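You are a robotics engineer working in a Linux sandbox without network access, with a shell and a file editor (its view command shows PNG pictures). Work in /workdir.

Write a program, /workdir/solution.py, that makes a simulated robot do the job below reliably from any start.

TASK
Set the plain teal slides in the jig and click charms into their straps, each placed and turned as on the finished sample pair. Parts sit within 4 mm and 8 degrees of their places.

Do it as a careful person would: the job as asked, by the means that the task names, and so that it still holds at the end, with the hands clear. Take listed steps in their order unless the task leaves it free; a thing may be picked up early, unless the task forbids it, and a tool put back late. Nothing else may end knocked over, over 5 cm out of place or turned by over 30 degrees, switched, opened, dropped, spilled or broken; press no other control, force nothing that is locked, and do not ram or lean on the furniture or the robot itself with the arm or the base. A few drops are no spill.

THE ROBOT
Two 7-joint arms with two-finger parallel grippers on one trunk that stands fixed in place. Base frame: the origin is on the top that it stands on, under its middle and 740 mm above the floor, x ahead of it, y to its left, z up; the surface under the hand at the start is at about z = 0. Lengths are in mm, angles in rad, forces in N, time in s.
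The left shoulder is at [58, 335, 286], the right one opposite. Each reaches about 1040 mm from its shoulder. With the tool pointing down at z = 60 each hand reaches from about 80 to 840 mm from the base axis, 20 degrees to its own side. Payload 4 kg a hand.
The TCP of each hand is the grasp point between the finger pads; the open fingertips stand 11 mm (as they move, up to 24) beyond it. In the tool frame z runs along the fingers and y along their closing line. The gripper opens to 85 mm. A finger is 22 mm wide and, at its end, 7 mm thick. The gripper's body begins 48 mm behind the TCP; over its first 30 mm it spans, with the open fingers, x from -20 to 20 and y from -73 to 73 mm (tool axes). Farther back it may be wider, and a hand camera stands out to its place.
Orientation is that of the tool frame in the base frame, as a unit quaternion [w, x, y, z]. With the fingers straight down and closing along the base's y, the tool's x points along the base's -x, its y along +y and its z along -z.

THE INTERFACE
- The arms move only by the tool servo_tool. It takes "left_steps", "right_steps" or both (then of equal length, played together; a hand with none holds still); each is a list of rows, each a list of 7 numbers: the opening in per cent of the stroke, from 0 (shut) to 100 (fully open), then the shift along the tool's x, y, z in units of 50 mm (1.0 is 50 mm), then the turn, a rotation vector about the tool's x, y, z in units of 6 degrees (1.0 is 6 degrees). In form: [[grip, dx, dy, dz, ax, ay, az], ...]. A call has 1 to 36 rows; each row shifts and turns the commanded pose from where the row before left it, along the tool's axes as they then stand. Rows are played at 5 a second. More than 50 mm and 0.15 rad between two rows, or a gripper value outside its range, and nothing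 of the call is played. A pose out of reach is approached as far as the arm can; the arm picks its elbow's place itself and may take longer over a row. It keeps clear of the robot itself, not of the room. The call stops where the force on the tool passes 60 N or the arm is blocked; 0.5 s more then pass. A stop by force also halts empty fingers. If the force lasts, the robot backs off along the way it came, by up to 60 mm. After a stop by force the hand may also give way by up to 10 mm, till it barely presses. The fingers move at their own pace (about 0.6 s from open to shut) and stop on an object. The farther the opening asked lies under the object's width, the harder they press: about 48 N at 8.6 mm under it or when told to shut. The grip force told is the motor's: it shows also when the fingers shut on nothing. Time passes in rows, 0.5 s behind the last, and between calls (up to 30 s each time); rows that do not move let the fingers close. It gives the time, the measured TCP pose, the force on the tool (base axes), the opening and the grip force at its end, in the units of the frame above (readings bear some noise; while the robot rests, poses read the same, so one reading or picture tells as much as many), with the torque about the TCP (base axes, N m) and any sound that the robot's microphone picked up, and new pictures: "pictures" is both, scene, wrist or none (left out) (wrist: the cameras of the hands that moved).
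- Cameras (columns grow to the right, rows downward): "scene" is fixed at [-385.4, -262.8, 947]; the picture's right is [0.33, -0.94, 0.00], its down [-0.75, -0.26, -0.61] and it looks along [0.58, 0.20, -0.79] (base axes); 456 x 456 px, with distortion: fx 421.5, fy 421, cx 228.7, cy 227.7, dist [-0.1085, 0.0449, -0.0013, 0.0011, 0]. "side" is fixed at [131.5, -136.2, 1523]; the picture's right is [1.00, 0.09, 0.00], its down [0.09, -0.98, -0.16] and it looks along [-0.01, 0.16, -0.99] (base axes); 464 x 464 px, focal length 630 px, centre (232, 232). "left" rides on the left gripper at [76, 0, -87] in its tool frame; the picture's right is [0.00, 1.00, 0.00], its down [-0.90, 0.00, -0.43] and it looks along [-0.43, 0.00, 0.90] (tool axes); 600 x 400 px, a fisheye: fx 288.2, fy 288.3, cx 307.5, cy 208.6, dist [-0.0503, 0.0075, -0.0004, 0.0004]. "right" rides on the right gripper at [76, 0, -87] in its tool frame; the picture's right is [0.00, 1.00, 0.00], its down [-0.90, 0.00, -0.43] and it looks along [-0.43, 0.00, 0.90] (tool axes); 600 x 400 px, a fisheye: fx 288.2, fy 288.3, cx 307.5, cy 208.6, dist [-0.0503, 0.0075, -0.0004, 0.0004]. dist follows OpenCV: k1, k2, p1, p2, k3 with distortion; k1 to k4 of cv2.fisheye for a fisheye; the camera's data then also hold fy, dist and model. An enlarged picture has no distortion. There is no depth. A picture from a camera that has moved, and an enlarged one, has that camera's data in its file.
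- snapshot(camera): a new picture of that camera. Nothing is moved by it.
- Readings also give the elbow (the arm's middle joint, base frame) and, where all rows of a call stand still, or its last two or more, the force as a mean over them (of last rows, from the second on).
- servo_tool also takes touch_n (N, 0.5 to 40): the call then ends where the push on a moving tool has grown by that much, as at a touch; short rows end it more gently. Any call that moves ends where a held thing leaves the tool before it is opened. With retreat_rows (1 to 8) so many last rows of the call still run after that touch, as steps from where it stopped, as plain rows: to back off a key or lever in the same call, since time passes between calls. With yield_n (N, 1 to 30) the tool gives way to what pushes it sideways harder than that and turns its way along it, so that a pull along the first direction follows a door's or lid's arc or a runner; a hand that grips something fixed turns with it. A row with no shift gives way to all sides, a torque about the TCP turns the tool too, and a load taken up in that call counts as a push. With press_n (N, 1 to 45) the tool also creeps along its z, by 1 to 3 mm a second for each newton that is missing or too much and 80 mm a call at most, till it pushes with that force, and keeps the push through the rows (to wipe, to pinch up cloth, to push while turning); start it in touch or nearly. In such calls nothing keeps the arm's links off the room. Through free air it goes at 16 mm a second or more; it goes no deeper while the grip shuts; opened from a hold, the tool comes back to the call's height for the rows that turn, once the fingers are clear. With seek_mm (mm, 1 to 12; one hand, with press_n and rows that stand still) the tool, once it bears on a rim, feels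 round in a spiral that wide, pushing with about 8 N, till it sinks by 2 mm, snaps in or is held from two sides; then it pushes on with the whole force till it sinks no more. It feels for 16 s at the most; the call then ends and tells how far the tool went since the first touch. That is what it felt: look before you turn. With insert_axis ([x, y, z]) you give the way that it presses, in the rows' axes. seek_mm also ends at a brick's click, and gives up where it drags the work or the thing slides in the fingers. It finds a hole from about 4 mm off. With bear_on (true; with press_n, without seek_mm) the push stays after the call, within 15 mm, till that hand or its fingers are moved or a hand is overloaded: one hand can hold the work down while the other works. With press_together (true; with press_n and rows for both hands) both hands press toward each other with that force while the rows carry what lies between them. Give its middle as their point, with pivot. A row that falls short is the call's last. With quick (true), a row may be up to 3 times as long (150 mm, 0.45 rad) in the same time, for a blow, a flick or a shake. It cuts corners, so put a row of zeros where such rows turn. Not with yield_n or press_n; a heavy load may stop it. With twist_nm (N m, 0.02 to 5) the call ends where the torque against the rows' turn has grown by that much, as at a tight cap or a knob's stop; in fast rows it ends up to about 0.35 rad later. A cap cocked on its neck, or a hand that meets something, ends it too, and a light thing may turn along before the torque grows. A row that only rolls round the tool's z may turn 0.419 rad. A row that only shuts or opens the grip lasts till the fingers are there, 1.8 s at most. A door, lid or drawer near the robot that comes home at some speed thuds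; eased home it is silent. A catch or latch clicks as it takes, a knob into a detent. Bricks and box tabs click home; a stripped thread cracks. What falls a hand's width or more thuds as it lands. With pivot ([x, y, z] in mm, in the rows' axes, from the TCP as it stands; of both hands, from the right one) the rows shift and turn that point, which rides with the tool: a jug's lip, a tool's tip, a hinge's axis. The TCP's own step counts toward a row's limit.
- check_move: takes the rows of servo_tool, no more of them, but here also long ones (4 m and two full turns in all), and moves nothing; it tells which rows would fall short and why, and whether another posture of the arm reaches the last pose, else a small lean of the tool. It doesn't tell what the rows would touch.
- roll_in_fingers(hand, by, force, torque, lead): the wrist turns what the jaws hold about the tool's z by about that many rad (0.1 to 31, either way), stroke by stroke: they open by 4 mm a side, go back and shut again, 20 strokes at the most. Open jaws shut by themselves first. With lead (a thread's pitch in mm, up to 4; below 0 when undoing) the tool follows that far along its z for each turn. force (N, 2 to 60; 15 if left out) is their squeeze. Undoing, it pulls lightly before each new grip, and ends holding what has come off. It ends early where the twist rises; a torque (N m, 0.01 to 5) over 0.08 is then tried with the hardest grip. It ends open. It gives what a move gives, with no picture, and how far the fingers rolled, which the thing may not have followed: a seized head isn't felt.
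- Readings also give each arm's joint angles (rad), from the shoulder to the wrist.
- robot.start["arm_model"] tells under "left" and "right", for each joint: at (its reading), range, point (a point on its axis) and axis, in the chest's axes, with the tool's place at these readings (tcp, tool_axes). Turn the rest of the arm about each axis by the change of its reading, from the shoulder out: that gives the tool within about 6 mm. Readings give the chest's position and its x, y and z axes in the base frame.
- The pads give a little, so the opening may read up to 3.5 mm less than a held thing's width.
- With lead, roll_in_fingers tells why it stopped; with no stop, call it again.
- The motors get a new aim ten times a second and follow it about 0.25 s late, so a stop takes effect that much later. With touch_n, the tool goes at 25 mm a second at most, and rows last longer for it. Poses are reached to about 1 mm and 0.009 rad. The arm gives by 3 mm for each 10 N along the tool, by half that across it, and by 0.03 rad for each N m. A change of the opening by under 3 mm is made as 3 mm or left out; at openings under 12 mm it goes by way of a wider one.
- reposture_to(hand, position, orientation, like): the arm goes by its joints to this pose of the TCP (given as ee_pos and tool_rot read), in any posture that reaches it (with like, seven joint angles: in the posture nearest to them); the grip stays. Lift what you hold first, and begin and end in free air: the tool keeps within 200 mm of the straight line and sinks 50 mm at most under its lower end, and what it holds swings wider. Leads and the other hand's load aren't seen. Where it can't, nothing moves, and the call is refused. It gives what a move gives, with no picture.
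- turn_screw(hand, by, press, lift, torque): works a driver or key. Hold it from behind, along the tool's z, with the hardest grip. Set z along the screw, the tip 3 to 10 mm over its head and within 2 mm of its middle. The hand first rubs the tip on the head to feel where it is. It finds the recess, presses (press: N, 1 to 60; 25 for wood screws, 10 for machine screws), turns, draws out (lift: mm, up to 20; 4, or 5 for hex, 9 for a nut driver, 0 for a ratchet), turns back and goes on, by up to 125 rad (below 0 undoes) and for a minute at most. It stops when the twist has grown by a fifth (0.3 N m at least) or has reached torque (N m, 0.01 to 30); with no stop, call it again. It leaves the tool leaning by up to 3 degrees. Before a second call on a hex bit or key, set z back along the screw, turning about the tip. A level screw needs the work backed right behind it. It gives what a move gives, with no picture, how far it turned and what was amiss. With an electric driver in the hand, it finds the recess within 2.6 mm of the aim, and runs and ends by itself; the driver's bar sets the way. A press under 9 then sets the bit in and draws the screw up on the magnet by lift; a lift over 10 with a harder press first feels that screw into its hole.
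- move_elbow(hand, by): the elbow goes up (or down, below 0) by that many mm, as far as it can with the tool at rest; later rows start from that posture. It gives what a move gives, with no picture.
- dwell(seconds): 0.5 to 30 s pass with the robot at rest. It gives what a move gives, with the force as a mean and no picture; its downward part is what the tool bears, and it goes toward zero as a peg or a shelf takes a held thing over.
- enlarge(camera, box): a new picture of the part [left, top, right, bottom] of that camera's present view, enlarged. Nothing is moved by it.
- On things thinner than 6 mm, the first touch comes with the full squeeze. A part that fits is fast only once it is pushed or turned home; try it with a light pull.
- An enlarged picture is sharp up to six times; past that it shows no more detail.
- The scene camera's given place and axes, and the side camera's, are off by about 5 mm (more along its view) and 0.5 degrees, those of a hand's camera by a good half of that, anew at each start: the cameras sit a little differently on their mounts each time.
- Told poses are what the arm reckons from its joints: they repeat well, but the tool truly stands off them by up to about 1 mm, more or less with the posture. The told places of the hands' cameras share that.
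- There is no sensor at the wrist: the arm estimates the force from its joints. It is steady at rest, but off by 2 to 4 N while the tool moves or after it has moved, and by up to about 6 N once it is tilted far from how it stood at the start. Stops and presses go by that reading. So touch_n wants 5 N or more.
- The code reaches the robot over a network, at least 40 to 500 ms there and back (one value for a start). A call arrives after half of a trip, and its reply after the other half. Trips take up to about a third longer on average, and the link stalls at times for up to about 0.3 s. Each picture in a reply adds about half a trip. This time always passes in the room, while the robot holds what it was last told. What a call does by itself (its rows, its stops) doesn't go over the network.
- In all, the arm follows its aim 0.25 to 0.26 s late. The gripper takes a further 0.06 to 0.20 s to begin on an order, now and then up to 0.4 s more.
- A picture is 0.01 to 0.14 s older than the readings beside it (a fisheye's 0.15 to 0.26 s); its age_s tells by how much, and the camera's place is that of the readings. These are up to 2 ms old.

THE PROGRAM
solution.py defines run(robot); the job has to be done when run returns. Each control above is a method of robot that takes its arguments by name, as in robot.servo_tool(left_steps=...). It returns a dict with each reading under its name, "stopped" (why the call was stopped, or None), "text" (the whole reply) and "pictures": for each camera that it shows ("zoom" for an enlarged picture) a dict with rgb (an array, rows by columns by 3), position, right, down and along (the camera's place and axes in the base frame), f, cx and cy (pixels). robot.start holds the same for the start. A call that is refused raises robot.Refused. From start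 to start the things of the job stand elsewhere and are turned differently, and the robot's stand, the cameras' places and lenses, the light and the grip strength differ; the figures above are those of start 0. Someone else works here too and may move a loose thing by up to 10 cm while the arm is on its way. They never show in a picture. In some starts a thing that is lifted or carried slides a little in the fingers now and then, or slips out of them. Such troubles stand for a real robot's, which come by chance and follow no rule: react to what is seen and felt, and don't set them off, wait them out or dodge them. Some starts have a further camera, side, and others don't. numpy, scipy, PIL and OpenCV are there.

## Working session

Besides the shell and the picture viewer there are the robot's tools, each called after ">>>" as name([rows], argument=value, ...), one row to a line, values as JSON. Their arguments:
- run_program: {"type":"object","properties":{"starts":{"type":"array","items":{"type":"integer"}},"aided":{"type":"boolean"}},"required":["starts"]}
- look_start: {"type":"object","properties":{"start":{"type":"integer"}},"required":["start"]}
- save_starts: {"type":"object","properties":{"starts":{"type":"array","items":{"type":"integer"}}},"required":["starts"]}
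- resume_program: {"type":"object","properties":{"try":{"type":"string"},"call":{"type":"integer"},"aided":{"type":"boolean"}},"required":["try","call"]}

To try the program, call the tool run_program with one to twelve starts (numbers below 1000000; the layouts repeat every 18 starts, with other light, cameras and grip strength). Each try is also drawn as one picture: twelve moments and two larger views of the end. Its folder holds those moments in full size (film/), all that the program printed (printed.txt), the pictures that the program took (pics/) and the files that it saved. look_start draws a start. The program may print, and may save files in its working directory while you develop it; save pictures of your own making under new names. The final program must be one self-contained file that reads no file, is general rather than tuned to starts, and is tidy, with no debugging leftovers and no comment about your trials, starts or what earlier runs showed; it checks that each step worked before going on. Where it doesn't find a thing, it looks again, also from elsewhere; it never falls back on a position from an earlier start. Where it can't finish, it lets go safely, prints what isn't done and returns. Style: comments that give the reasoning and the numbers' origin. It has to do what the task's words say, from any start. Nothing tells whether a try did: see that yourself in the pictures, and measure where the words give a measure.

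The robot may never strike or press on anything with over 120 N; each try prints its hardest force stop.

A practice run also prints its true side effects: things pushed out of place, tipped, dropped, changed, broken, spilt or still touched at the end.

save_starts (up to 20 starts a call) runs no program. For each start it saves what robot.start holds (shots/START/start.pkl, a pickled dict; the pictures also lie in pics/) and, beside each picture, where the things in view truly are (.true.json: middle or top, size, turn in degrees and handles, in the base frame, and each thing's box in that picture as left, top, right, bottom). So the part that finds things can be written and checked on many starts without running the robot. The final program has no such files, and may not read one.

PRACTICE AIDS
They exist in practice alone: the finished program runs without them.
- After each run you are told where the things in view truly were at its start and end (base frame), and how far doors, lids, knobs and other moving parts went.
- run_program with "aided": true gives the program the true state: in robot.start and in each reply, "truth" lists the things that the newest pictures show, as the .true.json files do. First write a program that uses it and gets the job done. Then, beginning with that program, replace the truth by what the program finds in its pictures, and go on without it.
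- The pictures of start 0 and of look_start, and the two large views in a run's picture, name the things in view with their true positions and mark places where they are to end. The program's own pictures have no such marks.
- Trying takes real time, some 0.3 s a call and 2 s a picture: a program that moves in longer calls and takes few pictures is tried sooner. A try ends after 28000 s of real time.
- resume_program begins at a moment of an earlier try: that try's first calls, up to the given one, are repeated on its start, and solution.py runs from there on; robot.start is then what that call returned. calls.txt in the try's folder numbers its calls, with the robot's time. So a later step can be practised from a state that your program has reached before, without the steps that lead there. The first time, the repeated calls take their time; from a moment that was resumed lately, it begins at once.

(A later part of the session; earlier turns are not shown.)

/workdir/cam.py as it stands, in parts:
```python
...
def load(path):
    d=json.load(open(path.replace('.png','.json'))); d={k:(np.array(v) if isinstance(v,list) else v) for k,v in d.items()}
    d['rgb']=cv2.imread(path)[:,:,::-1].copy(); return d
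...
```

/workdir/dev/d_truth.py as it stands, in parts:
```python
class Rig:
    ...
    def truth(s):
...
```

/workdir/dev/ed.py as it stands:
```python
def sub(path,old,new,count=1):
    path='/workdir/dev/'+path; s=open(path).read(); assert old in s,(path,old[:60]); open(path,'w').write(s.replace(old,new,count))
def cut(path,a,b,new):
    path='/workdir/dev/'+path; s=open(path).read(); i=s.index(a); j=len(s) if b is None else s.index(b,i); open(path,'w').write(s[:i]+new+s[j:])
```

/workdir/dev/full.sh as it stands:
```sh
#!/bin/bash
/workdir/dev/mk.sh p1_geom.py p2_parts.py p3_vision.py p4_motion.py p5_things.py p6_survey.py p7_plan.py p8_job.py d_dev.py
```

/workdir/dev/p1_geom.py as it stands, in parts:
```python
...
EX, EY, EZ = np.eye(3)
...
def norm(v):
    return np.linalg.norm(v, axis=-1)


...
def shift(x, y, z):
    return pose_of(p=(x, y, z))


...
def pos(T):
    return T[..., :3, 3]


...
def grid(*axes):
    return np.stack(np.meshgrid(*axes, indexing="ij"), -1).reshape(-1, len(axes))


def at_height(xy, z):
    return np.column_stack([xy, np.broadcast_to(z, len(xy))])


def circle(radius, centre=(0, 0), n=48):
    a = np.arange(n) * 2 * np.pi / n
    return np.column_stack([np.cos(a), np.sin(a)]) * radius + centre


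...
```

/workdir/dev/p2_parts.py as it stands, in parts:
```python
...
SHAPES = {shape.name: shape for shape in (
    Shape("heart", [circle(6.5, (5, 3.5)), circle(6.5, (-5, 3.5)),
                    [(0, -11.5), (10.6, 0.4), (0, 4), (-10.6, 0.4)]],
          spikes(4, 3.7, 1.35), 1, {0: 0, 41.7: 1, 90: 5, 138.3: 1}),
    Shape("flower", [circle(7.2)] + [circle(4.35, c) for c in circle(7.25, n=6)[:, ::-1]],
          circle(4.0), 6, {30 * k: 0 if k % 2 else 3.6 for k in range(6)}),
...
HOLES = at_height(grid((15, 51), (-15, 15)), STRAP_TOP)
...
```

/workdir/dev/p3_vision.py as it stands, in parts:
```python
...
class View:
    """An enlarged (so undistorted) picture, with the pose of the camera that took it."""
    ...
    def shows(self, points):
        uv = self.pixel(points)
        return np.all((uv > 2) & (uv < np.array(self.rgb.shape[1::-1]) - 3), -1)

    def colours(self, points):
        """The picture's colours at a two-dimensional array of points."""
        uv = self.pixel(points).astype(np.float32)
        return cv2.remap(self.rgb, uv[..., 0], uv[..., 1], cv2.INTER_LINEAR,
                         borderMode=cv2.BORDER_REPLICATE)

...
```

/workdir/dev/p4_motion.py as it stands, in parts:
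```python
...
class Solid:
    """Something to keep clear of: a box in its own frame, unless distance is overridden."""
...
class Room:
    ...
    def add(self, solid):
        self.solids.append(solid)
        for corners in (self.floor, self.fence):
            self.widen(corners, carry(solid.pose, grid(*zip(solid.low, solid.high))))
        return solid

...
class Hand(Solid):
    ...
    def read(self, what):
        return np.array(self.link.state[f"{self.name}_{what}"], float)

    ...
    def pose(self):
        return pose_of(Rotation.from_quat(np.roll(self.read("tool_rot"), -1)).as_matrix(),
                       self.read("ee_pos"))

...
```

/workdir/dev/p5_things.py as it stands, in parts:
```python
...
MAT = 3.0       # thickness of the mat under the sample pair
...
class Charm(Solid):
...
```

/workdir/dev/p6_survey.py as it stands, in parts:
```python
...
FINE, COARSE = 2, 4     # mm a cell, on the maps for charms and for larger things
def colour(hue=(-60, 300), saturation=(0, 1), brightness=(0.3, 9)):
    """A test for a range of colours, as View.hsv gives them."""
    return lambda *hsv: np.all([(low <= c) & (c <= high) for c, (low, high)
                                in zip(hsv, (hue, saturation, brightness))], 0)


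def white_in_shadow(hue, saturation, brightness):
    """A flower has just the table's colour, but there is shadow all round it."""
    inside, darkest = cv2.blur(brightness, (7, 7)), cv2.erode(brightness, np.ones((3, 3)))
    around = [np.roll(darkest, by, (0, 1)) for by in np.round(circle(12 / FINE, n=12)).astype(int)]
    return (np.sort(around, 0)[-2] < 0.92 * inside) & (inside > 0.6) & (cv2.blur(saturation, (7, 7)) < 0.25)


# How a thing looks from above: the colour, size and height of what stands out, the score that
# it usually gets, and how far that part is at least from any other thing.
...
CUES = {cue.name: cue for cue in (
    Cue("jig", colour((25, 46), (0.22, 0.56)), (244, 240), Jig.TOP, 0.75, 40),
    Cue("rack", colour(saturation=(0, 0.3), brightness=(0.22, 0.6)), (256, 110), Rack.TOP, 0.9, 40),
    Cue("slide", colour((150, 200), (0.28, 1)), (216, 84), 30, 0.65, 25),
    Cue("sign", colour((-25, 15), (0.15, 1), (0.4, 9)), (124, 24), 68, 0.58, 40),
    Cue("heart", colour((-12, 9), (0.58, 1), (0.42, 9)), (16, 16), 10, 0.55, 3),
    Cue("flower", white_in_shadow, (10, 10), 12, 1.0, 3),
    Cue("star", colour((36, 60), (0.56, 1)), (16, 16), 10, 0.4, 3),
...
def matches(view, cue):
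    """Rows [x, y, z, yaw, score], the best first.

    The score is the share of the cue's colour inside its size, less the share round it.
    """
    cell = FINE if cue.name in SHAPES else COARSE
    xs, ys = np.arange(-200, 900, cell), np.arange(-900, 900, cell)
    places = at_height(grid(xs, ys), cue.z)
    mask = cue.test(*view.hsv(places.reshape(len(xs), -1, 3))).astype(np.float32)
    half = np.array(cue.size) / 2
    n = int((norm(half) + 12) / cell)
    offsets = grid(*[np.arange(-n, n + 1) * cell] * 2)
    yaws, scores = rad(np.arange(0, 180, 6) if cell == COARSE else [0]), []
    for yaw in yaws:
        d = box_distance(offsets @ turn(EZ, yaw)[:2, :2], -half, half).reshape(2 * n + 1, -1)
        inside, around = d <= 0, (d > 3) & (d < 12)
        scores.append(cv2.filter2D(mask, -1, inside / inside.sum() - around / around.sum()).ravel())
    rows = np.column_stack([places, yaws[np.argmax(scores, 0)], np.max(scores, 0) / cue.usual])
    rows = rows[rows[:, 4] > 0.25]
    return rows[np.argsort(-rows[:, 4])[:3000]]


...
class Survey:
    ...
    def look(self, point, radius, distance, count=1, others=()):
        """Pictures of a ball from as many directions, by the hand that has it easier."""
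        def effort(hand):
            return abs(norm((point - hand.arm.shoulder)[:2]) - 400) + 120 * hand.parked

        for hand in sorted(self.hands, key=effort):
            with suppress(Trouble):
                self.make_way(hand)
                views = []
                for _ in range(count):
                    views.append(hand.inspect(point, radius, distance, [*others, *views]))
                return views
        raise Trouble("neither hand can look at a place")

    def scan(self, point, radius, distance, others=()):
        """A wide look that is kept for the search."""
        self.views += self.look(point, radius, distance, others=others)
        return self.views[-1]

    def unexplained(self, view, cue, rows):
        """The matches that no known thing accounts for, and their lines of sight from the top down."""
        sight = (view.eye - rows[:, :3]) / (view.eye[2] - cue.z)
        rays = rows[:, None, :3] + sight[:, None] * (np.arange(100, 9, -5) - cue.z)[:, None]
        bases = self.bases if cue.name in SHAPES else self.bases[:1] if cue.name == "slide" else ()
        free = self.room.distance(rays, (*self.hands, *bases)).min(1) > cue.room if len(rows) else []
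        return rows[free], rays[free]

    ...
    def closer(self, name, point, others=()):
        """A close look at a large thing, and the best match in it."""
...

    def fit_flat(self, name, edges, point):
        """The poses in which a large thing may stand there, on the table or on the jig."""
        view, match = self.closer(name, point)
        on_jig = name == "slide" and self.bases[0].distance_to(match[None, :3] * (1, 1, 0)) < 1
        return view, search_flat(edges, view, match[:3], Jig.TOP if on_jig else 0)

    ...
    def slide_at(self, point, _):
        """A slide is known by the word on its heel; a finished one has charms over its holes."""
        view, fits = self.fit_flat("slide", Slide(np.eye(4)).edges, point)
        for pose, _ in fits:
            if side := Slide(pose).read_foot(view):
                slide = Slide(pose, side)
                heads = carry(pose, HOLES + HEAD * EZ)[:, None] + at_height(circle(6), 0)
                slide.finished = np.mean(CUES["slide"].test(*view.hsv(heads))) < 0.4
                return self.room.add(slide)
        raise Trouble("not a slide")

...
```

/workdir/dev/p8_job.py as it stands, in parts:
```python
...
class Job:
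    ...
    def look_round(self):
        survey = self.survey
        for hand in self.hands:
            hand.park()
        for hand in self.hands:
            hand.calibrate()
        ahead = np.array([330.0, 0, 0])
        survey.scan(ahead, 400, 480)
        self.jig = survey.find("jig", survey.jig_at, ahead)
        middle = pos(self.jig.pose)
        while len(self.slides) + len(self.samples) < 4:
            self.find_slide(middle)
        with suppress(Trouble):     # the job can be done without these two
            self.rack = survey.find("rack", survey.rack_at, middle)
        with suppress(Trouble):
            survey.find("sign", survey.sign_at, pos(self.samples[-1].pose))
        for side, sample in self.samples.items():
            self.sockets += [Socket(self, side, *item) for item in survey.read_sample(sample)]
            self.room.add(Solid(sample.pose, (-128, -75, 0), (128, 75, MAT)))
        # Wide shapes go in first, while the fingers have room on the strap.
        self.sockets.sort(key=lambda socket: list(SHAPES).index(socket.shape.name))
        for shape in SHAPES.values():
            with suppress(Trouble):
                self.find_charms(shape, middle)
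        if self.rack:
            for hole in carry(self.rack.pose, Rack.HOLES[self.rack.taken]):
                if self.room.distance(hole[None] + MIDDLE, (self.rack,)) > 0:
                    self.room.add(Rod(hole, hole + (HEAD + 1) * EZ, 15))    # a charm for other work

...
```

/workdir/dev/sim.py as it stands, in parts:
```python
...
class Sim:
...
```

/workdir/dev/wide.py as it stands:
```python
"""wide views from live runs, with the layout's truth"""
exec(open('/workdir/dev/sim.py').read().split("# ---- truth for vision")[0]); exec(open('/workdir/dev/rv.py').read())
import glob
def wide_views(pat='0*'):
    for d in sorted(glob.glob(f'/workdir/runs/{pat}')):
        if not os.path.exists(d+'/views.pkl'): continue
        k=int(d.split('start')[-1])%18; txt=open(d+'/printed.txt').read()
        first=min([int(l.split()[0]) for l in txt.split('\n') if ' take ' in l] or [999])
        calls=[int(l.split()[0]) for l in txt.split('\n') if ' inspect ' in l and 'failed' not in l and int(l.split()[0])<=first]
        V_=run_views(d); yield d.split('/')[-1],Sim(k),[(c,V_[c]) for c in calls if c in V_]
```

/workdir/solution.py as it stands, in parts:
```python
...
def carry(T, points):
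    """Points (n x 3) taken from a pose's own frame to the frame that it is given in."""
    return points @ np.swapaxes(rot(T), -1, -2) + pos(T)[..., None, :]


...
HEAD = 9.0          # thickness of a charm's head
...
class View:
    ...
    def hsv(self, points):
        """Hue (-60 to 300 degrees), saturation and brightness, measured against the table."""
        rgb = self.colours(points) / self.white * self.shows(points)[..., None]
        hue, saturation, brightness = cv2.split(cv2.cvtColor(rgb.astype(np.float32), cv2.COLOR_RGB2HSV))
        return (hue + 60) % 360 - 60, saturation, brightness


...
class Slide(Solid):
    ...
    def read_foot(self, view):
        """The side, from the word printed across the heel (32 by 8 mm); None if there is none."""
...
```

View /tmp/a.png

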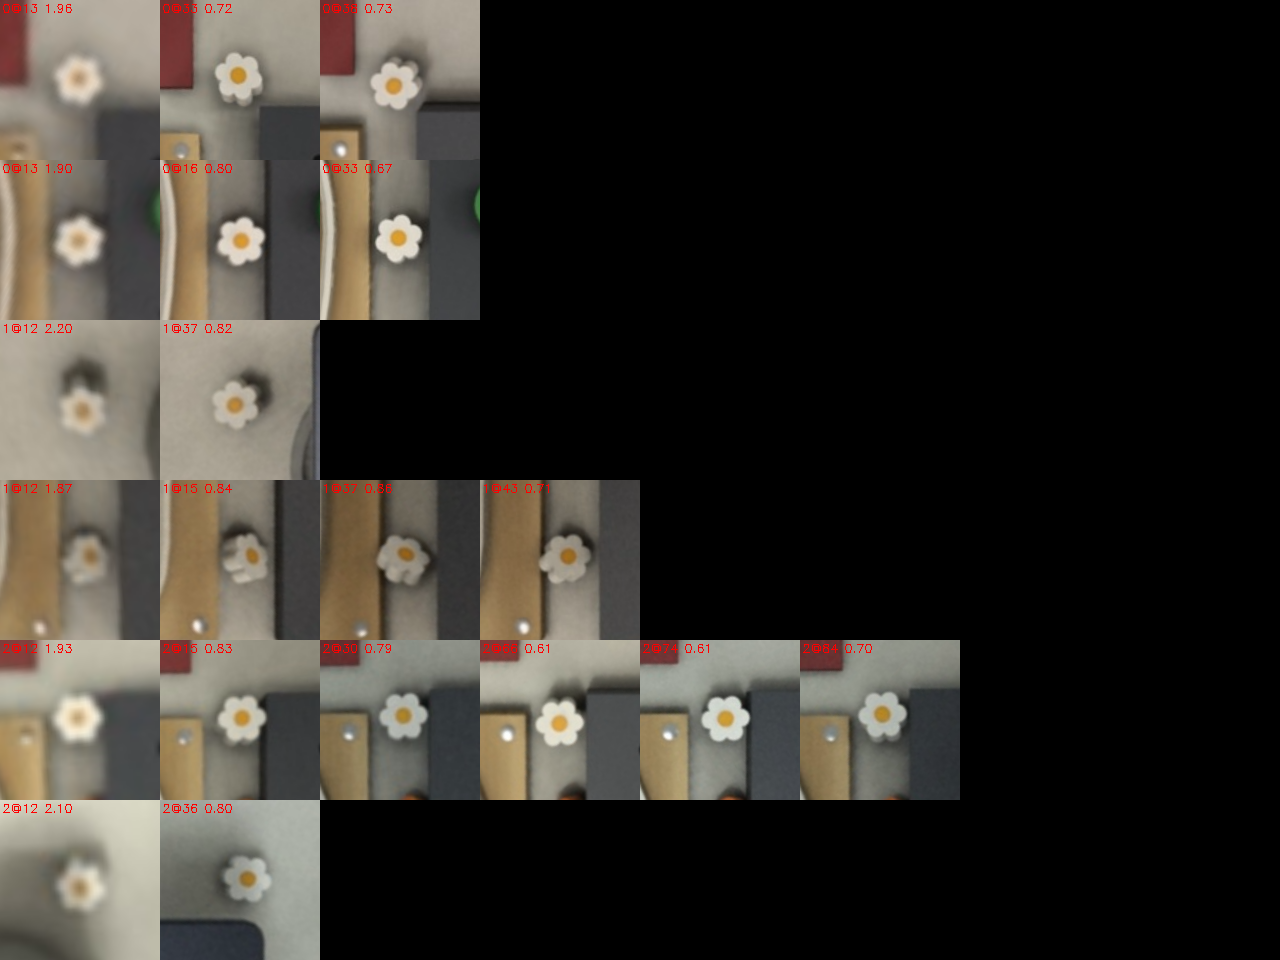

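```bash
cd /workdir; python - <<'EOF'
import pickle,numpy as np
T=pickle.load(open('data/truth.pkl','rb'))
for k in range(18):
    t=T[k]; 
    J=[x for x in t if 'charm rack' in x['name']]
    J=np.array(J[0]['centre'])-(5,-205,7) if J else np.zeros(3)
    print(k,J[:2].round(),' | '.join(f"{x['name'].split()[-2][:2] if 0 else [n for n in ('heart','flower','star','fish') if n in x['name']][0][:2]} {x['centre'][0]:.0f},{x['centre'][1]:.0f},{x['centre'][2]:.0f} t{x['tilt']:.0f}" for x in t if any(n in x['name'] for n in ('heart','flower','star','fish'))))
EOF
cat /tmp/sim/a.out
```

```text
0 [0. 0.] st 66,-211,9 t0 | he 291,-288,8 t45 | fi 163,-286,7 t90 | fl 457,-95,9 t0 | fl 351,-90,9 t0 | st 247,-239,9 t0 | he 155,-52,11 t90 | fi 190,-90,7 t90
1 [310. 245.] st 145,-2,9 t0 | he 50,192,8 t45 | fi 503,38,7 t90 | fl 24,83,9 t0 | fl 230,115,8 t42 | st 375,-111,9 t0 | he 157,311,8 t45 | fi 334,-59,7 t90
2 [310. 145.] st 151,130,9 t0 | he 269,15,9 t3 | fi 378,7,11 t137 | fl 429,8,9 t0 | fl 84,-42,9 t0 | st 339,-211,9 t0 | he 189,-139,11 t90 | fi 359,-149,7 t90
3 [0. 0.] st 139,-255,9 t0 | he 141,4,8 t45 | fi 268,-88,7 t90 | fl 462,-244,9 t0 | fl 243,-253,9 t0 | st 412,-92,10 t90 | he 475,-121,11 t90 | fi 87,-207,7 t90
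4 [310.  45.] st 37,-163,9 t0 | he 479,-201,8 t45 | fi 444,-31,7 t90 | fl 333,-300,9 t0 | fl 512,-118,9 t0 | st 462,-112,9 t0 | he 183,204,11 t90 | fi 395,-290,7 t90
5 [ 260. -105.] st 398,-208,8 t43 | he 220,-429,8 t45 | fi 307,-397,7 t90 | fl 201,-245,11 t90 | fl 106,-214,9 t0 | st 330,-463,9 t0 | he 113,-135,11 t90 | fi 443,-316,7 t90
6 [0. 0.] st 260,-346,9 t0 | he 164,-142,11 t90 | fi 23,-104,7 t90 | fl 188,-306,9 t0 | fl 395,-128,9 t0 | st 442,-154,9 t0 | he 91,-250,11 t90 | fi 438,-201,7 t90
7 [310. 245.] st 130,237,9 t0 | he 88,188,8 t45 | fi 20,162,7 t90 | fl 121,13,9 t0 | fl 147,220,9 t180 | st 359,-112,9 t0 | he 445,126,7 t90 | fi 348,-66,7 t90
8 [310.  45.] st 263,-92,9 t0 | he 135,-24,8 t45 | fi 102,-85,7 t90 | fl 135,-234,9 t0 | fl 107,15,9 t0 | st 509,-184,9 t0 | he 373,-282,11 t90 | fi 477,-103,7 t90
9 [310.  45.] st 118,15,9 t0 | he 362,-85,6 t54 | fi 107,-223,7 t90 | fl 348,-275,9 t0 | fl 242,-299,9 t0 | st 498,-120,9 t0 | he 216,-90,8 t45 | fi 150,-114,7 t90
10 [310. -55.] st 81,-26,9 t0 | he 504,-246,8 t45 | fi 175,-168,7 t90 | fl 142,-218,9 t0 | fl 67,-124,9 t0 | st 346,-191,11 t90 | he 413,-355,11 t90 | fi 119,-275,7 t90
11 [0. 0.] st 444,-125,8 t45 | he 101,-108,8 t45 | fi 483,-342,7 t90 | fl 472,-198,9 t0 | fl 393,-363,9 t0 | st 201,-323,8 t43 | he 276,-184,13 t145 | fi 127,-48,7 t90
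12 [0. 0.] st 78,-191,9 t0 | he 15,-250,8 t45 | fi 121,-122,7 t90 | fl 235,-288,9 t0 | fl 438,-352,9 t0 | st 55,-438,9 t0 | he 228,-479,11 t90 | fi 454,-478,7 t90
13 [260.  -5.] st 61,-241,9 t0 | he 285,-139,8 t45 | fi 234,-335,7 t90 | fl 437,-197,9 t0 | fl 101,54,9 t180 | st 318,-289,9 t0 | he 58,-90,8 t45 | fi 51,-167,7 t90
14 [310. -55.] st 123,-259,9 t0 | he 504,-257,8 t45 | fi 395,-189,7 t90 | fl 69,-64,9 t0 | fl 193,-360,9 t0 | st 380,-357,9 t0 | he 124,-119,11 t90 | fi 315,-194,9 t180
15 [260.  -5.] st 113,-45,9 t0 | he 240,-334,8 t45 | fi 6,-100,7 t90 | fl 84,-100,9 t0 | fl 84,58,9 t0 | st 63,-247,9 t0 | he 226,-308,11 t90 | fi 444,-201,7 t90
16 [310. -55.] st 347,-408,9 t0 | he 55,-197,8 t45 | fi 431,102,7 t90 | fl 167,-16,9 t0 | fl 117,-118,9 t0 | st 438,-181,9 t0 | he 487,-244,11 t90 | fi 416,-358,7 t90
17 [0. 0.] st 463,-325,9 t0 | he 299,-347,8 t45 | fi 341,-278,7 t90 | fl 138,-34,9 t0 | fl 442,-119,7 t43 | st 307,-138,11 t90 | he 254,-268,14 t5 | fi 493,-189,7 t90
```

```bash
cd /workdir; cat > /tmp/d6.py <<'EOF'
import pickle,glob
for f in sorted(glob.glob('/workdir/data/log_*.pkl')):
    d=pickle.load(open(f,'rb')); from collections import Counter
    print(f[-18:],Counter(v['tag'].split()[0] for v in d['views']), d['views'][0]['pic']['rgb'].shape, d['views'][0]['pic']['f'])
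EOF
python /tmp/d6.py; cat dev/rv.py; cat /tmp/sim/a.out
```

```text
og_006_start13.pkl Counter({'fish': 6, 'star': 6, 'flower': 6, 'heart': 6, 'tile': 4, 'cal': 2, 'sample': 2, 'over': 1, 'jig': 1}) (600, 600, 3) 704.9
log_006_start2.pkl Counter({'star': 6, 'fish': 6, 'heart': 6, 'flower': 6, 'tile': 4, 'cal': 2, 'sample': 2, 'over': 1, 'jig': 1}) (600, 600, 3) 707.3
log_007_start1.pkl Counter({'tile': 6, 'star': 6, 'fish': 6, 'flower': 6, 'heart': 6, 'cal': 2, 'plain': 2, 'sample': 2, 'over': 1, 'jig': 1, 'samples': 1}) (600, 600, 3) 707.3
og_007_start10.pkl Counter({'tile': 6, 'heart': 6, 'fish': 6, 'flower': 6, 'star': 6, 'cal': 2, 'plain': 2, 'sample': 2, 'over': 1, 'jig': 1, 'samples': 1}) (600, 600, 3) 708.8
og_007_start12.pkl Counter({'tile': 6, 'heart': 6, 'fish': 6, 'star': 6, 'flower': 6, 'cal': 2, 'plain': 2, 'sample': 2, 'over': 1, 'jig': 1, 'samples': 1}) (600, 600, 3) 706.5
og_007_start14.pkl Counter({'tile': 6, 'flower': 6, 'star': 6, 'heart': 6, 'fish': 6, 'cal': 2, 'plain': 2, 'sample': 2, 'over': 1, 'jig': 1, 'samples': 1}) (600, 600, 3) 707.3
og_007_start15.pkl Counter({'tile': 6, 'heart': 6, 'star': 6, 'fish': 6, 'flower': 6, 'cal': 2, 'plain': 2, 'sample': 2, 'over': 1, 'jig': 1, 'samples': 1}) (600, 600, 3) 707.3
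og_007_start17.pkl Counter({'tile': 6, 'heart': 6, 'star': 6, 'fish': 6, 'flower': 6, 'cal': 2, 'plain': 2, 'sample': 2, 'over': 1, 'jig': 1, 'samples': 1}) (600, 600, 3) 710.0
log_007_start7.pkl Counter({'tile': 6, 'star': 6, 'fish': 6, 'flower': 6, 'heart': 6, 'cal': 2, 'plain': 2, 'sample': 2, 'over': 1, 'jig': 1, 'samples': 1}) (600, 600, 3) 707.3
log_007_start9.pkl Counter({'tile': 6, 'flower': 6, 'fish': 6, 'star': 6, 'heart': 6, 'cal': 2, 'plain': 2, 'sample': 2, 'over': 1, 'jig': 1, 'samples': 1}) (600, 600, 3) 709.6
def run_views(path):
    out={}
    for v in pickle.load(open(path+'/views.pkl','rb')):
        w=View.__new__(View); w.rgb=cv2.imdecode(v['rgb'],1).astype(np.float32); w.f,w.centre,w.pose=v['f'],v['c'],v['cam']; out[v['call']]=w
    return out
```

```bash
cd /workdir; cat > dev/cues.py <<'EOF'
"""python dev/cues.py runpattern names [patch]: ranks the colour cues' suggestions against the truth (logs + live runs)."""
exec(open('/workdir/dev/wide.py').read())
exec(open(sys.argv[3]).read()) if len(sys.argv)>3 else 0
def log_views():
    for f in sorted(glob.glob('/workdir/data/log_*.pkl')):
        d=pickle.load(open(f,'rb')); k=int(f.split('start')[-1][:-4])
        yield f'log_start{k}',Sim(k),[(i,View(v['pic'],v['pose'])) for i,v in enumerate(d['views']) if v['tag'].split()[0] in('tile','over','jig','plain','samples')]
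for name,sim,views in chain(log_views() if 'log' in sys.argv[1] else (),wide_views(sys.argv[1].replace('log',''))):
    K=int(name.split('start')[-1])%18; SIM=sim; job=Job(sim); sv=job.survey; room=job.room
    for h in job.hands: room.solids.remove(h)
    sv.hands=[]
    for n in('jig','rack','slide','sign'):
        for t in sim.things[n]:
            room.add(t)
            if n in('jig','rack'): sv.bases.append(t)
            if n=='slide' and t.finished:
                room.add(Solid(t.pose,(-128,-75,0),(128,75,MAT)))
                for h in HOLES: room.add(Charm(SHAPES['flower'],t.pose@shift(*(h+MAT*EZ))))
    sv.views=[v for c,v in views]
    for n in sys.argv[2].split(','):
        cue=CUES[n]; allr=[]
        for c,v in views:
            rows=matches(v,cue); rows=rows[norm(rows[:,:2]-sim.J[:2])<600]; rows,_=sv.unexplained(v,cue,rows); allr+= [np.r_[r,c] for r in rows]
        allr=np.array(sorted(allr,key=lambda r:-r[4])); out=[]
        while len(allr) and len(out)<6:
            r=allr[0]; allr=allr[norm(allr[:,:2]-r[:2])>22]; true=min(norm(pos(t.pose)[:2]-r[:2]) for t in sim.things[n])<16
            out.append(f"{'**' if true else ''}({r[0]:.0f},{r[1]:.0f}){r[4]:.2f}@{r[5]:.0f}")
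        print(name,n,' '.join(out),flush=True)
    matches.cache_clear()
EOF
cat > /tmp/pa.py <<'EOF'
def around(image, radius):
    return np.array([np.roll(image, by, (0, 1)) for by in np.round(circle(radius / FINE, n=12)).astype(int)])
def white_flower(hue, saturation, brightness):
    white = (saturation < 0.25) & (brightness > 0.55)
    yellow = colour((20, 55), (0.3, 1), (0.45, 9))(hue, saturation, brightness)
    eye = yellow & (around(white, 7.5).mean(0) > 0.8)
    inside = cv2.blur(brightness, (7, 7))
    shaded = np.sort(around(cv2.erode(brightness, np.ones((3, 3))), 12), 0)[-2] < 0.92 * inside
    blank = cv2.blur(np.float32(white), (7, 7)) > 0.85
    return np.maximum(cv2.dilate(np.float32(eye), np.ones((4, 4))), 0.8 * (shaded & blank))
CUES['flower']=CUES['flower']._replace(test=white_flower)
EOF
time python dev/cues.py 'log018*' flower /tmp/pa.py; cat /tmp/sim/a.out
```

```text
log_start13 flower **(438,-200)1.00@2 (146,110)1.00@3 (142,-122)1.00@6 (290,-6)0.96@2 (380,-56)0.94@3 (144,38)0.91@3
log_start2 flower **(82,-40)1.00@2 **(430,10)1.00@2 (426,260)0.97@6 (192,262)0.96@6 (194,178)0.92@2 (192,32)0.92@6
log_start1 flower (194,362)1.00@2 (428,362)1.00@2 **(18,84)1.00@2 **(232,114)1.00@5 (192,290)0.96@2 (192,132)0.96@6
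log_start10 flower **(142,-220)1.00@2 **(64,-126)1.00@2 (192,62)1.00@6 (194,-10)0.91@3 (194,-100)0.90@3 (364,-54)0.89@3
log_start12 flower **(436,-358)1.00@2 **(232,-292)1.00@2 (142,-270)1.00@3 (144,-38)1.00@3 (378,-40)0.99@3 (376,-94)0.92@2
log_start14 flower **(68,-62)1.00@2 **(192,-362)1.00@2 (194,-168)1.00@3 (194,60)1.00@3 (428,12)0.96@2 (194,6)0.90@11
log_start15 flower **(84,60)1.00@2 **(84,-100)1.00@2 (276,-4)0.96@2 (144,-120)0.96@3 (144,110)0.96@6 (144,40)0.96@3
log_start17 flower **(136,-32)1.00@2 (194,-120)1.00@3 **(450,-122)1.00@4 (194,110)0.96@3 (194,-74)0.83@3 (194,36)0.83@3
log_start7 flower **(120,14)1.00@2 (194,362)0.96@6 (194,132)0.92@6 (194,200)0.86@6 (368,248)0.84@6 (192,292)0.71@11
log_start9 flower **(350,-278)1.00@2 **(242,-300)1.00@2 (196,162)1.00@3 (194,90)1.00@3 (194,-70)1.00@6 (194,-18)0.91@3
018_start0 flower **(352,-90)1.00@16 **(458,-94)1.00@16 (192,92)0.98@16 (428,162)0.96@16 (192,162)0.96@16 (426,-68)0.96@16
018_start1 flower **(22,82)1.00@30 (192,134)1.00@30 **(232,112)1.00@33 (194,360)0.96@12 (428,362)0.92@15 (194,280)0.92@27
018_start2 flower **(430,10)1.00@15 (430,200)1.00@30 (198,262)1.00@33 **(86,-46)1.00@36 (428,262)0.96@15 (426,32)0.96@15
real	1m56.515s
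user	1m8.367s
sys	0m3.553s
```

```bash
cd /workdir; cat > /tmp/d5.py <<'EOF'
exec(open('/workdir/dev/wide.py').read())
def log_views():
    for f in sorted(glob.glob('/workdir/data/log_*.pkl')):
        d=pickle.load(open(f,'rb')); k=int(f.split('start')[-1][:-4])
        yield f'log_start{k}',Sim(k),[(i,View(v['pic'],v['pose'])) for i,v in enumerate(d['views']) if v['tag'].split()[0] in('tile','over','jig','plain','samples')]
tiles=[]
for name,sim,views in log_views():
    for t in sim.things['flower']:
        if t.pose[2,2]>0.9: continue
        p=pos(t.pose).copy(); p[2]=8
        row=[]
        for c,v in views:
            if v.shows(p[None]+at_height(circle(30),0)).all():
                g=at_height(grid(np.arange(40,-40,-0.5),np.arange(40,-40,-0.5))+p[:2],8).reshape(160,160,3)
                im=np.clip(v.colours(g),0,255).astype(np.uint8).copy()
                cv2.putText(im,f'{name[9:]}@{c} {norm(v.eye-p)/v.f:.2f}',(2,12),0,.4,(255,0,0),1)
                row.append(im)
        row=row[:6]; tiles.append(np.hstack(row+[np.zeros((160,160,3),np.uint8)]*(6-len(row))))
cv2.imwrite('/tmp/a.png',np.vstack(tiles)[...,::-1])
EOF
python /tmp/d5.py
```

```text
(no output)
```

View /tmp/a.png

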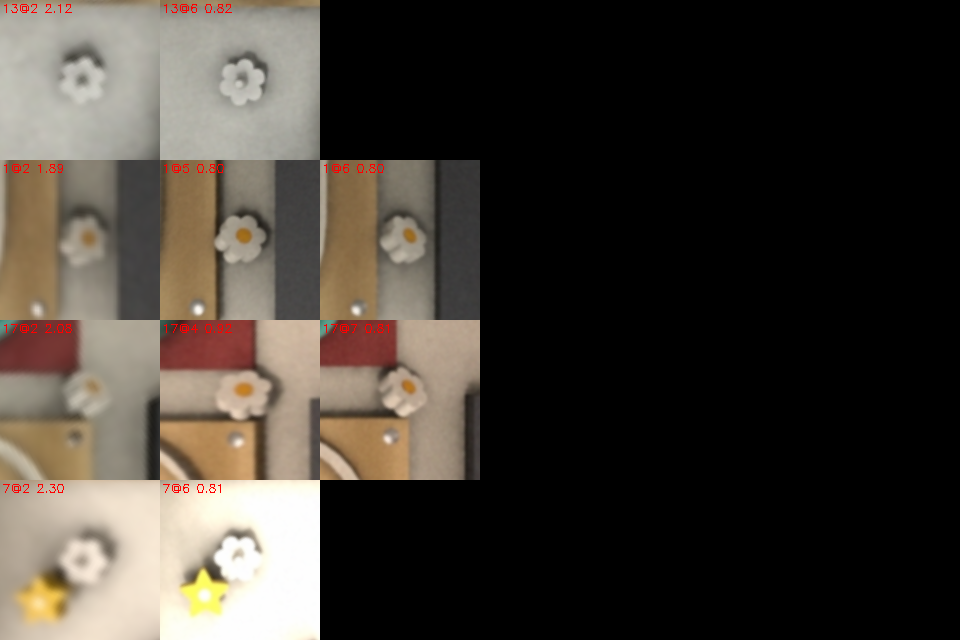

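```bash
cd /workdir; cat > /tmp/pa.py <<'EOF'
def around(image, radius):
    return np.array([np.roll(image, by, (0, 1)) for by in np.round(circle(radius / FINE, n=12)).astype(int)])
def white_flower(hue, saturation, brightness):
    white = (saturation < 0.25) & (brightness > 0.55)
    yellow = colour((20, 55), (0.5, 1), (0.45, 9))(hue, saturation, brightness)
    eye = yellow & (around(white, 7.5).mean(0) > 0.9)
    inside = cv2.blur(brightness, (7, 7))
    shaded = np.sort(around(cv2.erode(brightness, np.ones((3, 3))), 12), 0)[-2] < 0.92 * inside
    blank = cv2.blur(np.float32(white), (7, 7)) > 0.85
    return np.maximum(cv2.dilate(np.float32(eye), np.ones((5, 5))), 0.8 * (shaded & blank))
CUES['flower']=CUES['flower']._replace(test=white_flower)
EOF
time python dev/cues.py 'log018*' flower /tmp/pa.py; cat /tmp/sim/a.out
```

```text
log_start13 flower **(438,-200)1.00@2 **(98,52)0.38@6
log_start2 flower **(80,-42)1.00@2 **(428,12)1.00@4 (420,76)0.58@3 (-134,86)0.51@6 (294,2)0.45@5 (412,124)0.40@3
log_start1 flower **(232,112)1.00@5 **(22,86)1.00@5 (-148,206)0.67@6 (-96,146)0.55@6 (-96,204)0.48@6 (464,126)0.44@3
log_start10 flower **(144,-218)1.00@5 **(66,-124)1.00@6 (-200,-66)0.77@2 (438,-166)0.29@3
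log_start12 flower **(230,-292)1.00@2 **(438,-352)1.00@4 (260,-292)0.42@5 (734,-228)0.42@14 (-178,-92)0.29@2
log_start14 flower **(66,-64)1.00@2 **(192,-364)1.00@2 (898,-66)0.45@2 (382,-198)0.38@4 (388,-630)0.35@4 (418,-192)0.29@3
log_start15 flower **(84,-100)1.00@5 **(84,58)1.00@6 (728,68)0.29@14
log_start17 flower **(136,-36)1.00@2 **(448,-124)1.00@4 (-120,34)0.48@2 (422,-46)0.35@6
log_start7 flower **(120,14)1.00@5 (422,190)0.62@3 (420,274)0.62@3 (-128,-68)0.61@2 (416,166)0.56@3 (260,262)0.53@3
log_start9 flower **(346,-274)1.00@4 **(244,-300)1.00@5 (-132,-54)0.67@2 (-164,-256)0.57@2 (-82,-46)0.32@2 (-134,-258)0.28@2
018_start0 flower **(350,-90)1.00@16 **(458,-94)1.00@16 (474,-76)0.49@16 (-200,-90)0.32@13 (424,4)0.32@13 (442,-418)0.26@13
018_start1 flower **(22,80)1.00@30 **(232,112)1.00@33 (-130,132)0.61@12 (-90,-34)0.48@37 (214,-24)0.32@15 (408,-328)0.26@49
018_start2 flower **(430,8)1.00@15 **(84,-46)1.00@36 (-190,188)0.67@12 (-150,320)0.58@12 (452,142)0.51@87 (-200,62)0.48@12
real	1m44.404s
user	1m10.410s
sys	0m3.149s
```

```bash
cd /workdir; cat > /tmp/pa.py <<'EOF'
def around(image, radius):
    return np.array([np.roll(image, by, (0, 1)) for by in np.round(circle(radius / FINE, n=12)).astype(int)])
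def white_flower(hue, saturation, brightness):
    white = (saturation < 0.25) & (brightness > 0.55)
    eye = colour((20, 55), (0.5, 1), (0.45, 9))(hue, saturation, brightness) & (around(white, 7.5).mean(0) > 0.9)
    petals = np.median(around(brightness, 6), 0)
    darker = 1 - np.sort(around(cv2.erode(brightness, np.ones((3, 3))), 12), 0)[-3] / np.maximum(petals, 0.1)
    lighter = np.median(around(brightness, 20) - around(cv2.erode(brightness, np.ones((3, 3))), 12), 0)
    shaded = np.clip(np.minimum(darker, lighter) / 0.15, 0, 0.85) * (around(white, 6).mean(0) > 0.9)
    return cv2.dilate(np.float32(shaded), np.ones((5, 5)))
CUES['flower']=CUES['flower']._replace(test=white_flower)
EOF
time python dev/cues.py 'log018*' flower /tmp/pa.py; cat /tmp/sim/a.out
```

```text
log_start13 flower **(438,-200)0.81@2 **(104,50)0.78@3 (134,-580)0.43@5 (346,-580)0.40@2 (-140,34)0.39@2 (230,-580)0.37@5
log_start2 flower **(84,-44)0.83@6 **(430,10)0.82@4 (200,198)0.77@3 (368,146)0.73@2 (418,122)0.72@3 (202,78)0.71@3
log_start1 flower (204,-324)0.85@5 (424,306)0.82@2 **(228,116)0.81@3 (424,200)0.77@3 **(22,84)0.77@6 (442,146)0.66@3
log_start10 flower **(66,-126)0.84@6 **(142,-220)0.83@6 (366,-190)0.72@6 (424,-98)0.72@2 (204,76)0.62@11 (424,-12)0.58@2
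log_start12 flower **(236,-286)0.85@5 **(440,-356)0.82@7 (312,-158)0.81@7 (260,-288)0.74@5 (332,-252)0.55@2 (372,-106)0.49@2
log_start14 flower **(196,-362)0.85@5 **(68,-66)0.79@6 (778,8)0.76@14 (416,-188)0.75@3 (356,278)0.68@2 (424,-100)0.67@2
log_start15 flower **(86,-100)0.84@5 **(86,58)0.81@6 (376,-50)0.64@2 (326,-4)0.46@2 (566,-124)0.43@7 (318,192)0.41@7
log_start17 flower (362,-6)0.85@7 **(138,-36)0.81@6 **(446,-122)0.78@4 (440,-96)0.75@6 (424,-42)0.57@6 (426,-64)0.53@6
log_start7 flower (438,212)0.84@6 (-90,206)0.78@6 **(122,14)0.78@6 **(150,222)0.78@6 (380,344)0.71@3 (346,148)0.65@3
log_start9 flower (-98,-292)0.84@5 **(350,-278)0.83@5 **(244,-298)0.78@5 (424,106)0.78@2 (364,44)0.75@2 (234,-90)0.60@5
018_start0 flower **(352,-92)0.85@16 **(460,-96)0.81@33 (356,46)0.78@13 (424,102)0.78@16 (422,10)0.71@13 (372,-526)0.58@13
018_start1 flower **(232,112)0.85@37 (424,202)0.79@43 **(24,84)0.73@37 (442,140)0.63@43 (200,110)0.55@37 (192,300)0.52@27
018_start2 flower (362,144)0.85@15 **(428,6)0.85@87 (402,12)0.83@84 **(84,-44)0.83@36 (424,204)0.81@15 (424,176)0.76@74
real	3m14.782s
user	1m52.572s
sys	0m7.392s
```

```bash
cd /workdir; cat > /tmp/e1.py <<'EOF'
exec(open('/workdir/dev/ed.py').read())
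cut('p6_survey.py','def white_in_shadow','# How a thing looks from above','''def flower_like(hue, saturation, brightness):
    """A flower has just the table's colour.  Its yellow eye tells it best; else the shadow round it."""
    def around(image, radius):
        return np.array([np.roll(image, by, (0, 1)) for by in np.round(circle(radius / FINE, n=12)).astype(int)])

    white = (saturation < 0.25) & (brightness > 0.55)
    eye = colour((20, 55), (0.5, 1), (0.45, 9))(hue, saturation, brightness) & (around(white, 7.5).mean(0) > 0.9)
    shadow = around(cv2.erode(brightness, np.ones((3, 3))), 12)
    depth = np.minimum(np.median(around(brightness, 6), 0) - np.sort(shadow, 0)[-3],
                       np.median(around(brightness, 20) - shadow, 0))
    shaded = np.clip(depth / 0.15, 0, 0.85) * (cv2.blur(np.float32(saturation < 0.25), (7, 7)) > 0.9)
    return cv2.dilate(np.maximum(eye, shaded * (around(white, 6).mean(0) > 0.9)), np.ones((5, 5)))


''')
sub('p6_survey.py','"flower", white_in_shadow','"flower", flower_like')
sub('p6_survey.py','np.arange(-200, 900, cell)','np.arange(-100, 900, cell)')
sub('p8_job.py','(-128, -75, 0), (128, 75, MAT)','(-118, -69, 0), (118, 69, MAT)')
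sub('p6_survey.py','''        view, fits = self.fit_flat("slide", Slide(np.eye(4)).edges, point)
        for pose, _ in fits:
            if side := Slide(pose).read_foot(view):
                slide = Slide(pose, side)
                heads = carry(pose, HOLES + HEAD * EZ)[:, None] + at_height(circle(6), 0)
                slide.finished = np.mean(CUES["slide"].test(*view.hsv(heads))) < 0.4
                return self.room.add(slide)
''','''        views = []
        for _ in range(2):      # a steep look may hide the word behind the strap or the lip
            view, fits = self.fit_flat("slide", Slide(np.eye(4)).edges, point, views)
            views.append(view)
            for pose, _ in fits:
                if side := Slide(pose).read_foot(view):
                    slide = Slide(pose, side)
                    heads = carry(pose, HOLES + HEAD * EZ)[:, None] + at_height(circle(6), 0)
                    slide.finished = np.mean(CUES["slide"].test(*view.hsv(heads))) < 0.4
                    return self.room.add(slide)
''')
sub('p6_survey.py','def fit_flat(self, name, edges, point):','def fit_flat(self, name, edges, point, others=()):')
sub('p6_survey.py','view, match = self.closer(name, point)','view, match = self.closer(name, point, others)')
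EOF
python /tmp/e1.py; dev/full.sh; python -c "import ast;ast.parse(open('solution.py').read())"; time python dev/cues.py 'log' flower; cat /tmp/sim/a.out
```

```text
log_start13 flower **(438,-200)0.97@2 **(104,50)0.78@3 (134,-580)0.44@5 (226,-580)0.33@5 (346,-580)0.33@2 (380,-126)0.29@2
log_start2 flower **(82,-44)0.99@6 **(428,12)0.97@4 (200,198)0.76@3 (394,12)0.74@4 (368,146)0.73@2 (202,78)0.71@3
log_start1 flower **(20,84)0.99@6 **(230,112)0.96@5 (204,-324)0.85@5 (442,146)0.66@3 (442,232)0.55@3 (778,240)0.55@7
log_start10 flower **(144,-218)1.00@5 **(66,-126)0.99@6 (424,-110)0.69@2 (424,-10)0.57@2 (204,76)0.52@11 (366,-190)0.50@6
log_start12 flower **(230,-292)1.00@2 **(440,-356)0.97@7 (260,-288)0.55@5 (394,-48)0.43@11 (388,-92)0.38@11 (130,-34)0.33@9
log_start14 flower **(196,-362)1.00@5 **(66,-64)0.98@2 (778,8)0.76@14 (356,276)0.60@2 (424,-102)0.50@2 (418,-188)0.50@3
log_start15 flower **(84,-100)1.00@6 **(84,60)0.98@6 (376,-50)0.57@2 (326,-4)0.44@2 (140,-54)0.41@2 (566,-124)0.40@7
log_start17 flower **(134,-36)0.97@2 **(448,-122)0.93@4 (440,-94)0.60@6 (426,-48)0.59@6 (362,-8)0.38@2 (448,98)0.30@7
log_start7 flower **(118,14)0.96@5 (438,212)0.85@6 (-90,206)0.77@6 **(150,222)0.75@6 (390,154)0.66@3 (224,332)0.65@3
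log_start9 flower **(350,-276)1.00@5 **(244,-300)0.97@5 (424,106)0.79@2 (362,44)0.76@2 (440,152)0.52@11 (236,-90)0.46@5
real	1m37.366s
user	0m59.524s
sys	0m3.537s
```

```bash
cd /workdir; for k in $(seq 0 17); do [ -f /tmp/sim/a_$k.txt ] && grep -h "NOWAY\|Setback\|SIM\|Not done\|Error\|####\|relocate" /tmp/sim/a_$k.txt | cut -c1-220 | uniq -c | sed 's/^ *1 //'; done
```

```text
NOWAY left q [ 1.27  0.78 -0.    1.35 -0.37  1.14  1.98] to [ 1.29  0.76  0.    1.38 -0.37  1.13 -0.13] [ 118. -209.  126.] [ 104. -205.  131.] clear [15.62 16.  ] [16. 16.]
 257   467 plan: relocate
 312   561 plan: relocate
NOWAY left q [ 1.24  0.96 -0.1   1.18 -0.07  0.83  0.46] to [1.62 0.91 0.   1.61 1.01 0.98 0.78] [ 202. -317.   56.] [ 255. -185.   72.] clear [16. 16.] [16. 16.]
#### layout 0 seed 0: clock 688 calls 380 cpu 87 {'check': 29, 'servo': 584, 'elbow': 38, 'look': 37}
NOWAY right q [ 1.25  0.74 -0.07  1.44 -0.33  1.08  1.87] to [ 1.31  0.72 -0.    1.47 -0.39  1.08 -0.21] [102. 191. 124.] [ 88. 185. 129.] clear [15.02 16.  ] [16. 16.]
NOWAY right q [ 0.31  0.16  0.37  0.82 -0.11  1.7   1.13] to [ 1.57  0.79 -0.    1.52  0.01  0.82  2.38] [ 525. -306.  603.] [ 60. 203.  62.] clear [16. 16.] [16. 16.]
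 151   273 plan: relocate
NOWAY left q [ 1.9   0.73  0.42  1.9   0.79  0.86 -2.22] to [ 1.62  0.81  0.    1.93  1.11  0.9  -2.63] [270. -75. 135.] [256. -82.  67.] clear [16. 16.] [ 1.09 16.  ]
 322   596 plan: relocate
#### layout 1 seed 0: clock 731 calls 390 cpu 107 {'check': 31, 'servo': 640, 'look': 36, 'elbow': 25}
NOWAY left q [ 0.38  0.27  0.74  0.62 -0.33  1.82  0.14] to [-0.88  0.35 -0.    2.33  0.    0.46  1.69] [546. 329. 628.] [241. 548.  90.] clear [16. 16.] [16. 16.]
#### layout 2 seed 0: clock 618 calls 334 cpu 80 {'check': 26, 'servo': 544, 'look': 31, 'elbow': 17}
NOWAY left q [ 1.37  0.69 -0.05  1.4   0.04  1.06  1.66] to [ 1.25  0.77  0.    1.37 -0.36  1.14  0.44] [ 153. -203.  146.] [ 131. -199.  128.] clear [14.38 16.  ] [16. 16.]
 233   433 plan: relocate
 308   582 plan: relocate
#### layout 3 seed 0: clock 687 calls 363 cpu 64 {'check': 28, 'servo': 591, 'elbow': 34, 'look': 34}
 286   522 plan: relocate
NOWAY left q [ 0.11  0.47  0.17  2.41 -1.08  0.28 -0.93] to [ 1.45  0.74  0.    2.17 -0.85 -0.62  0.25] [377. 280.  56.] [ 258. -178.   72.] clear [16. 16.] [16. 16.]
#### layout 4 seed 0: clock 651 calls 356 cpu 65 {'check': 27, 'servo': 564, 'elbow': 26, 'look': 34}
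NOWAY right q [ 0.06  0.12  0.1   0.96 -0.01  1.68 -0.1 ] to [-0.57  0.21  0.    2.26 -0.08  1.01 -0.41] [ 502. -340.  564.] [ 224. -409.  159.] clear [16.   13.56] [16. 16.]
 197   375 plan: relocate
NOWAY right q [ 0.33  0.1   0.45  1.04 -0.07  1.58 -0.79] to [-0.47  0.44 -0.    2.3   0.    0.4   0.66] [ 519. -346.  556.] [ 330. -464.   67.] clear [16. 16.] [16. 16.]
 285   530 plan: relocate
 327   605 plan: relocate
#### layout 5 seed 0: clock 740 calls 396 cpu 61 {'check': 32, 'servo': 646, 'look': 37, 'elbow': 26}
NOWAY left q [ 1.07  0.67 -0.32  1.62 -0.16  0.7   1.36] to [ 1.26  0.86  0.    1.18 -0.35  1.24  0.4 ] [ 129. -215.  128.] [ 135. -242.  131.] clear [16. 16.] [16. 16.]
 116   227 plan: relocate
 175   346 plan: relocate
 334   645 plan: relocate
#### layout 6 seed 0: clock 787 calls 405 cpu 102 {'check': 32, 'servo': 689, 'elbow': 29, 'look': 37}
 125   230 plan: relocate
 144   261 plan: relocate
NOWAY right q [ 1.06  0.79  0.06  1.18 -0.05  1.17  0.04] to [ 1.64  0.75 -0.    1.62  0.    0.77 -0.35] [361. 177. 148.] [ 23. 174.  60.] clear [16.   11.39] [16. 16.]
NOWAY right q [ 1.62  0.75 -0.03  1.62  0.03  0.76 -0.38] to [ 0.83  1.18 -0.    0.92 -0.93  0.58 -1.78] [ 23. 174.  56.] [518. 376.  67.] clear [ 7.39 15.43] [16. 16.]
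#### layout 7 seed 0: clock 718 calls 380 cpu 81 {'check': 29, 'servo': 622, 'look': 34, 'elbow': 32}
 295   558 plan: relocate
 317   599 plan: relocate
NOWAY left q [ 1.43  0.91  0.16  1.27  0.12  1.13 -1.76] to [ 1.61  0.91  0.    1.61  1.01  0.98 -2.36] [ 250. -181.   70.] [ 255. -185.   72.] clear [16. 16.] [16. 16.]
#### layout 8 seed 0: clock 720 calls 388 cpu 85 {'check': 31, 'servo': 620, 'elbow': 34, 'look': 36}
 112   213 plan: relocate
 154   292 plan: relocate
 318   593 plan: relocate
#### layout 9 seed 0: clock 694 calls 372 cpu 99 {'check': 29, 'servo': 601, 'elbow': 28, 'look': 35}
  26    53 SIM: fell short right [ 3.05 -0.9   2.14  1.26  0.96  1.63  2.09]
  28    58 SIM: fell short right [ 3.05 -0.92  2.11  1.25  0.99  1.65  1.55]
NOWAY left q [ 1.17  0.71 -0.1   1.51 -0.35  0.8   1.71] to [ 1.27  1.13  0.    0.55 -0.16  1.77  0.96] [ 157. -241.  125.] [ 192. -257.  140.] clear [16. 16.] [16. 16.]
 234   446 plan: relocate
 314   610 plan: relocate
#### layout 10 seed 0: clock 762 calls 386 cpu 80 {'check': 29, 'servo': 650, 'elbow': 48, 'look': 34}
 249   482 plan: relocate
#### layout 11 seed 0: clock 717 calls 375 cpu 87 {'check': 30, 'servo': 618, 'look': 33, 'elbow': 37}
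NOWAY left q [ 1.26  1.13  0.19  0.66 -0.88  1.19  0.4 ] to [ 1.38  0.41  0.    1.92 -0.    0.81  0.36] [ 161. -454.  165.] [132. -58. 146.] clear [16. 16.] [16. 16.]
 119   236 plan: relocate
 178   350 plan: relocate
NOWAY left q [ 0.38  0.16  0.48  0.82 -0.14  1.71  0.61] to [ 1.53  0.76 -0.    1.55  0.    0.82  1.  ] [526. 306. 604.] [  79. -192.   67.] clear [16.    9.39] [16. 16.]
NOWAY left q [ 1.42  0.78 -0.19  1.55  0.19  0.83  0.85] to [ 1.02  0.61 -0.    1.63 -0.    0.9   0.55] [  79. -192.   63.] [312. -87. 125.] clear [ 9.39 16.  ] [16. 16.]
 111   211 plan: relocate
 155   298 plan: relocate
 220   425 plan: relocate
#### layout 13 seed 0: clock 731 calls 387 cpu 160 {'check': 31, 'servo': 637, 'elbow': 28, 'look': 36}
  26    51 SIM: fell short right [ 3.05 -0.9   2.14  1.26  0.96  1.63  2.09]
  28    56 SIM: fell short right [ 3.05 -0.92  2.1   1.25  0.99  1.65  1.55]
      6 Setback: no hand reaches both the left slide and its pocket.
```

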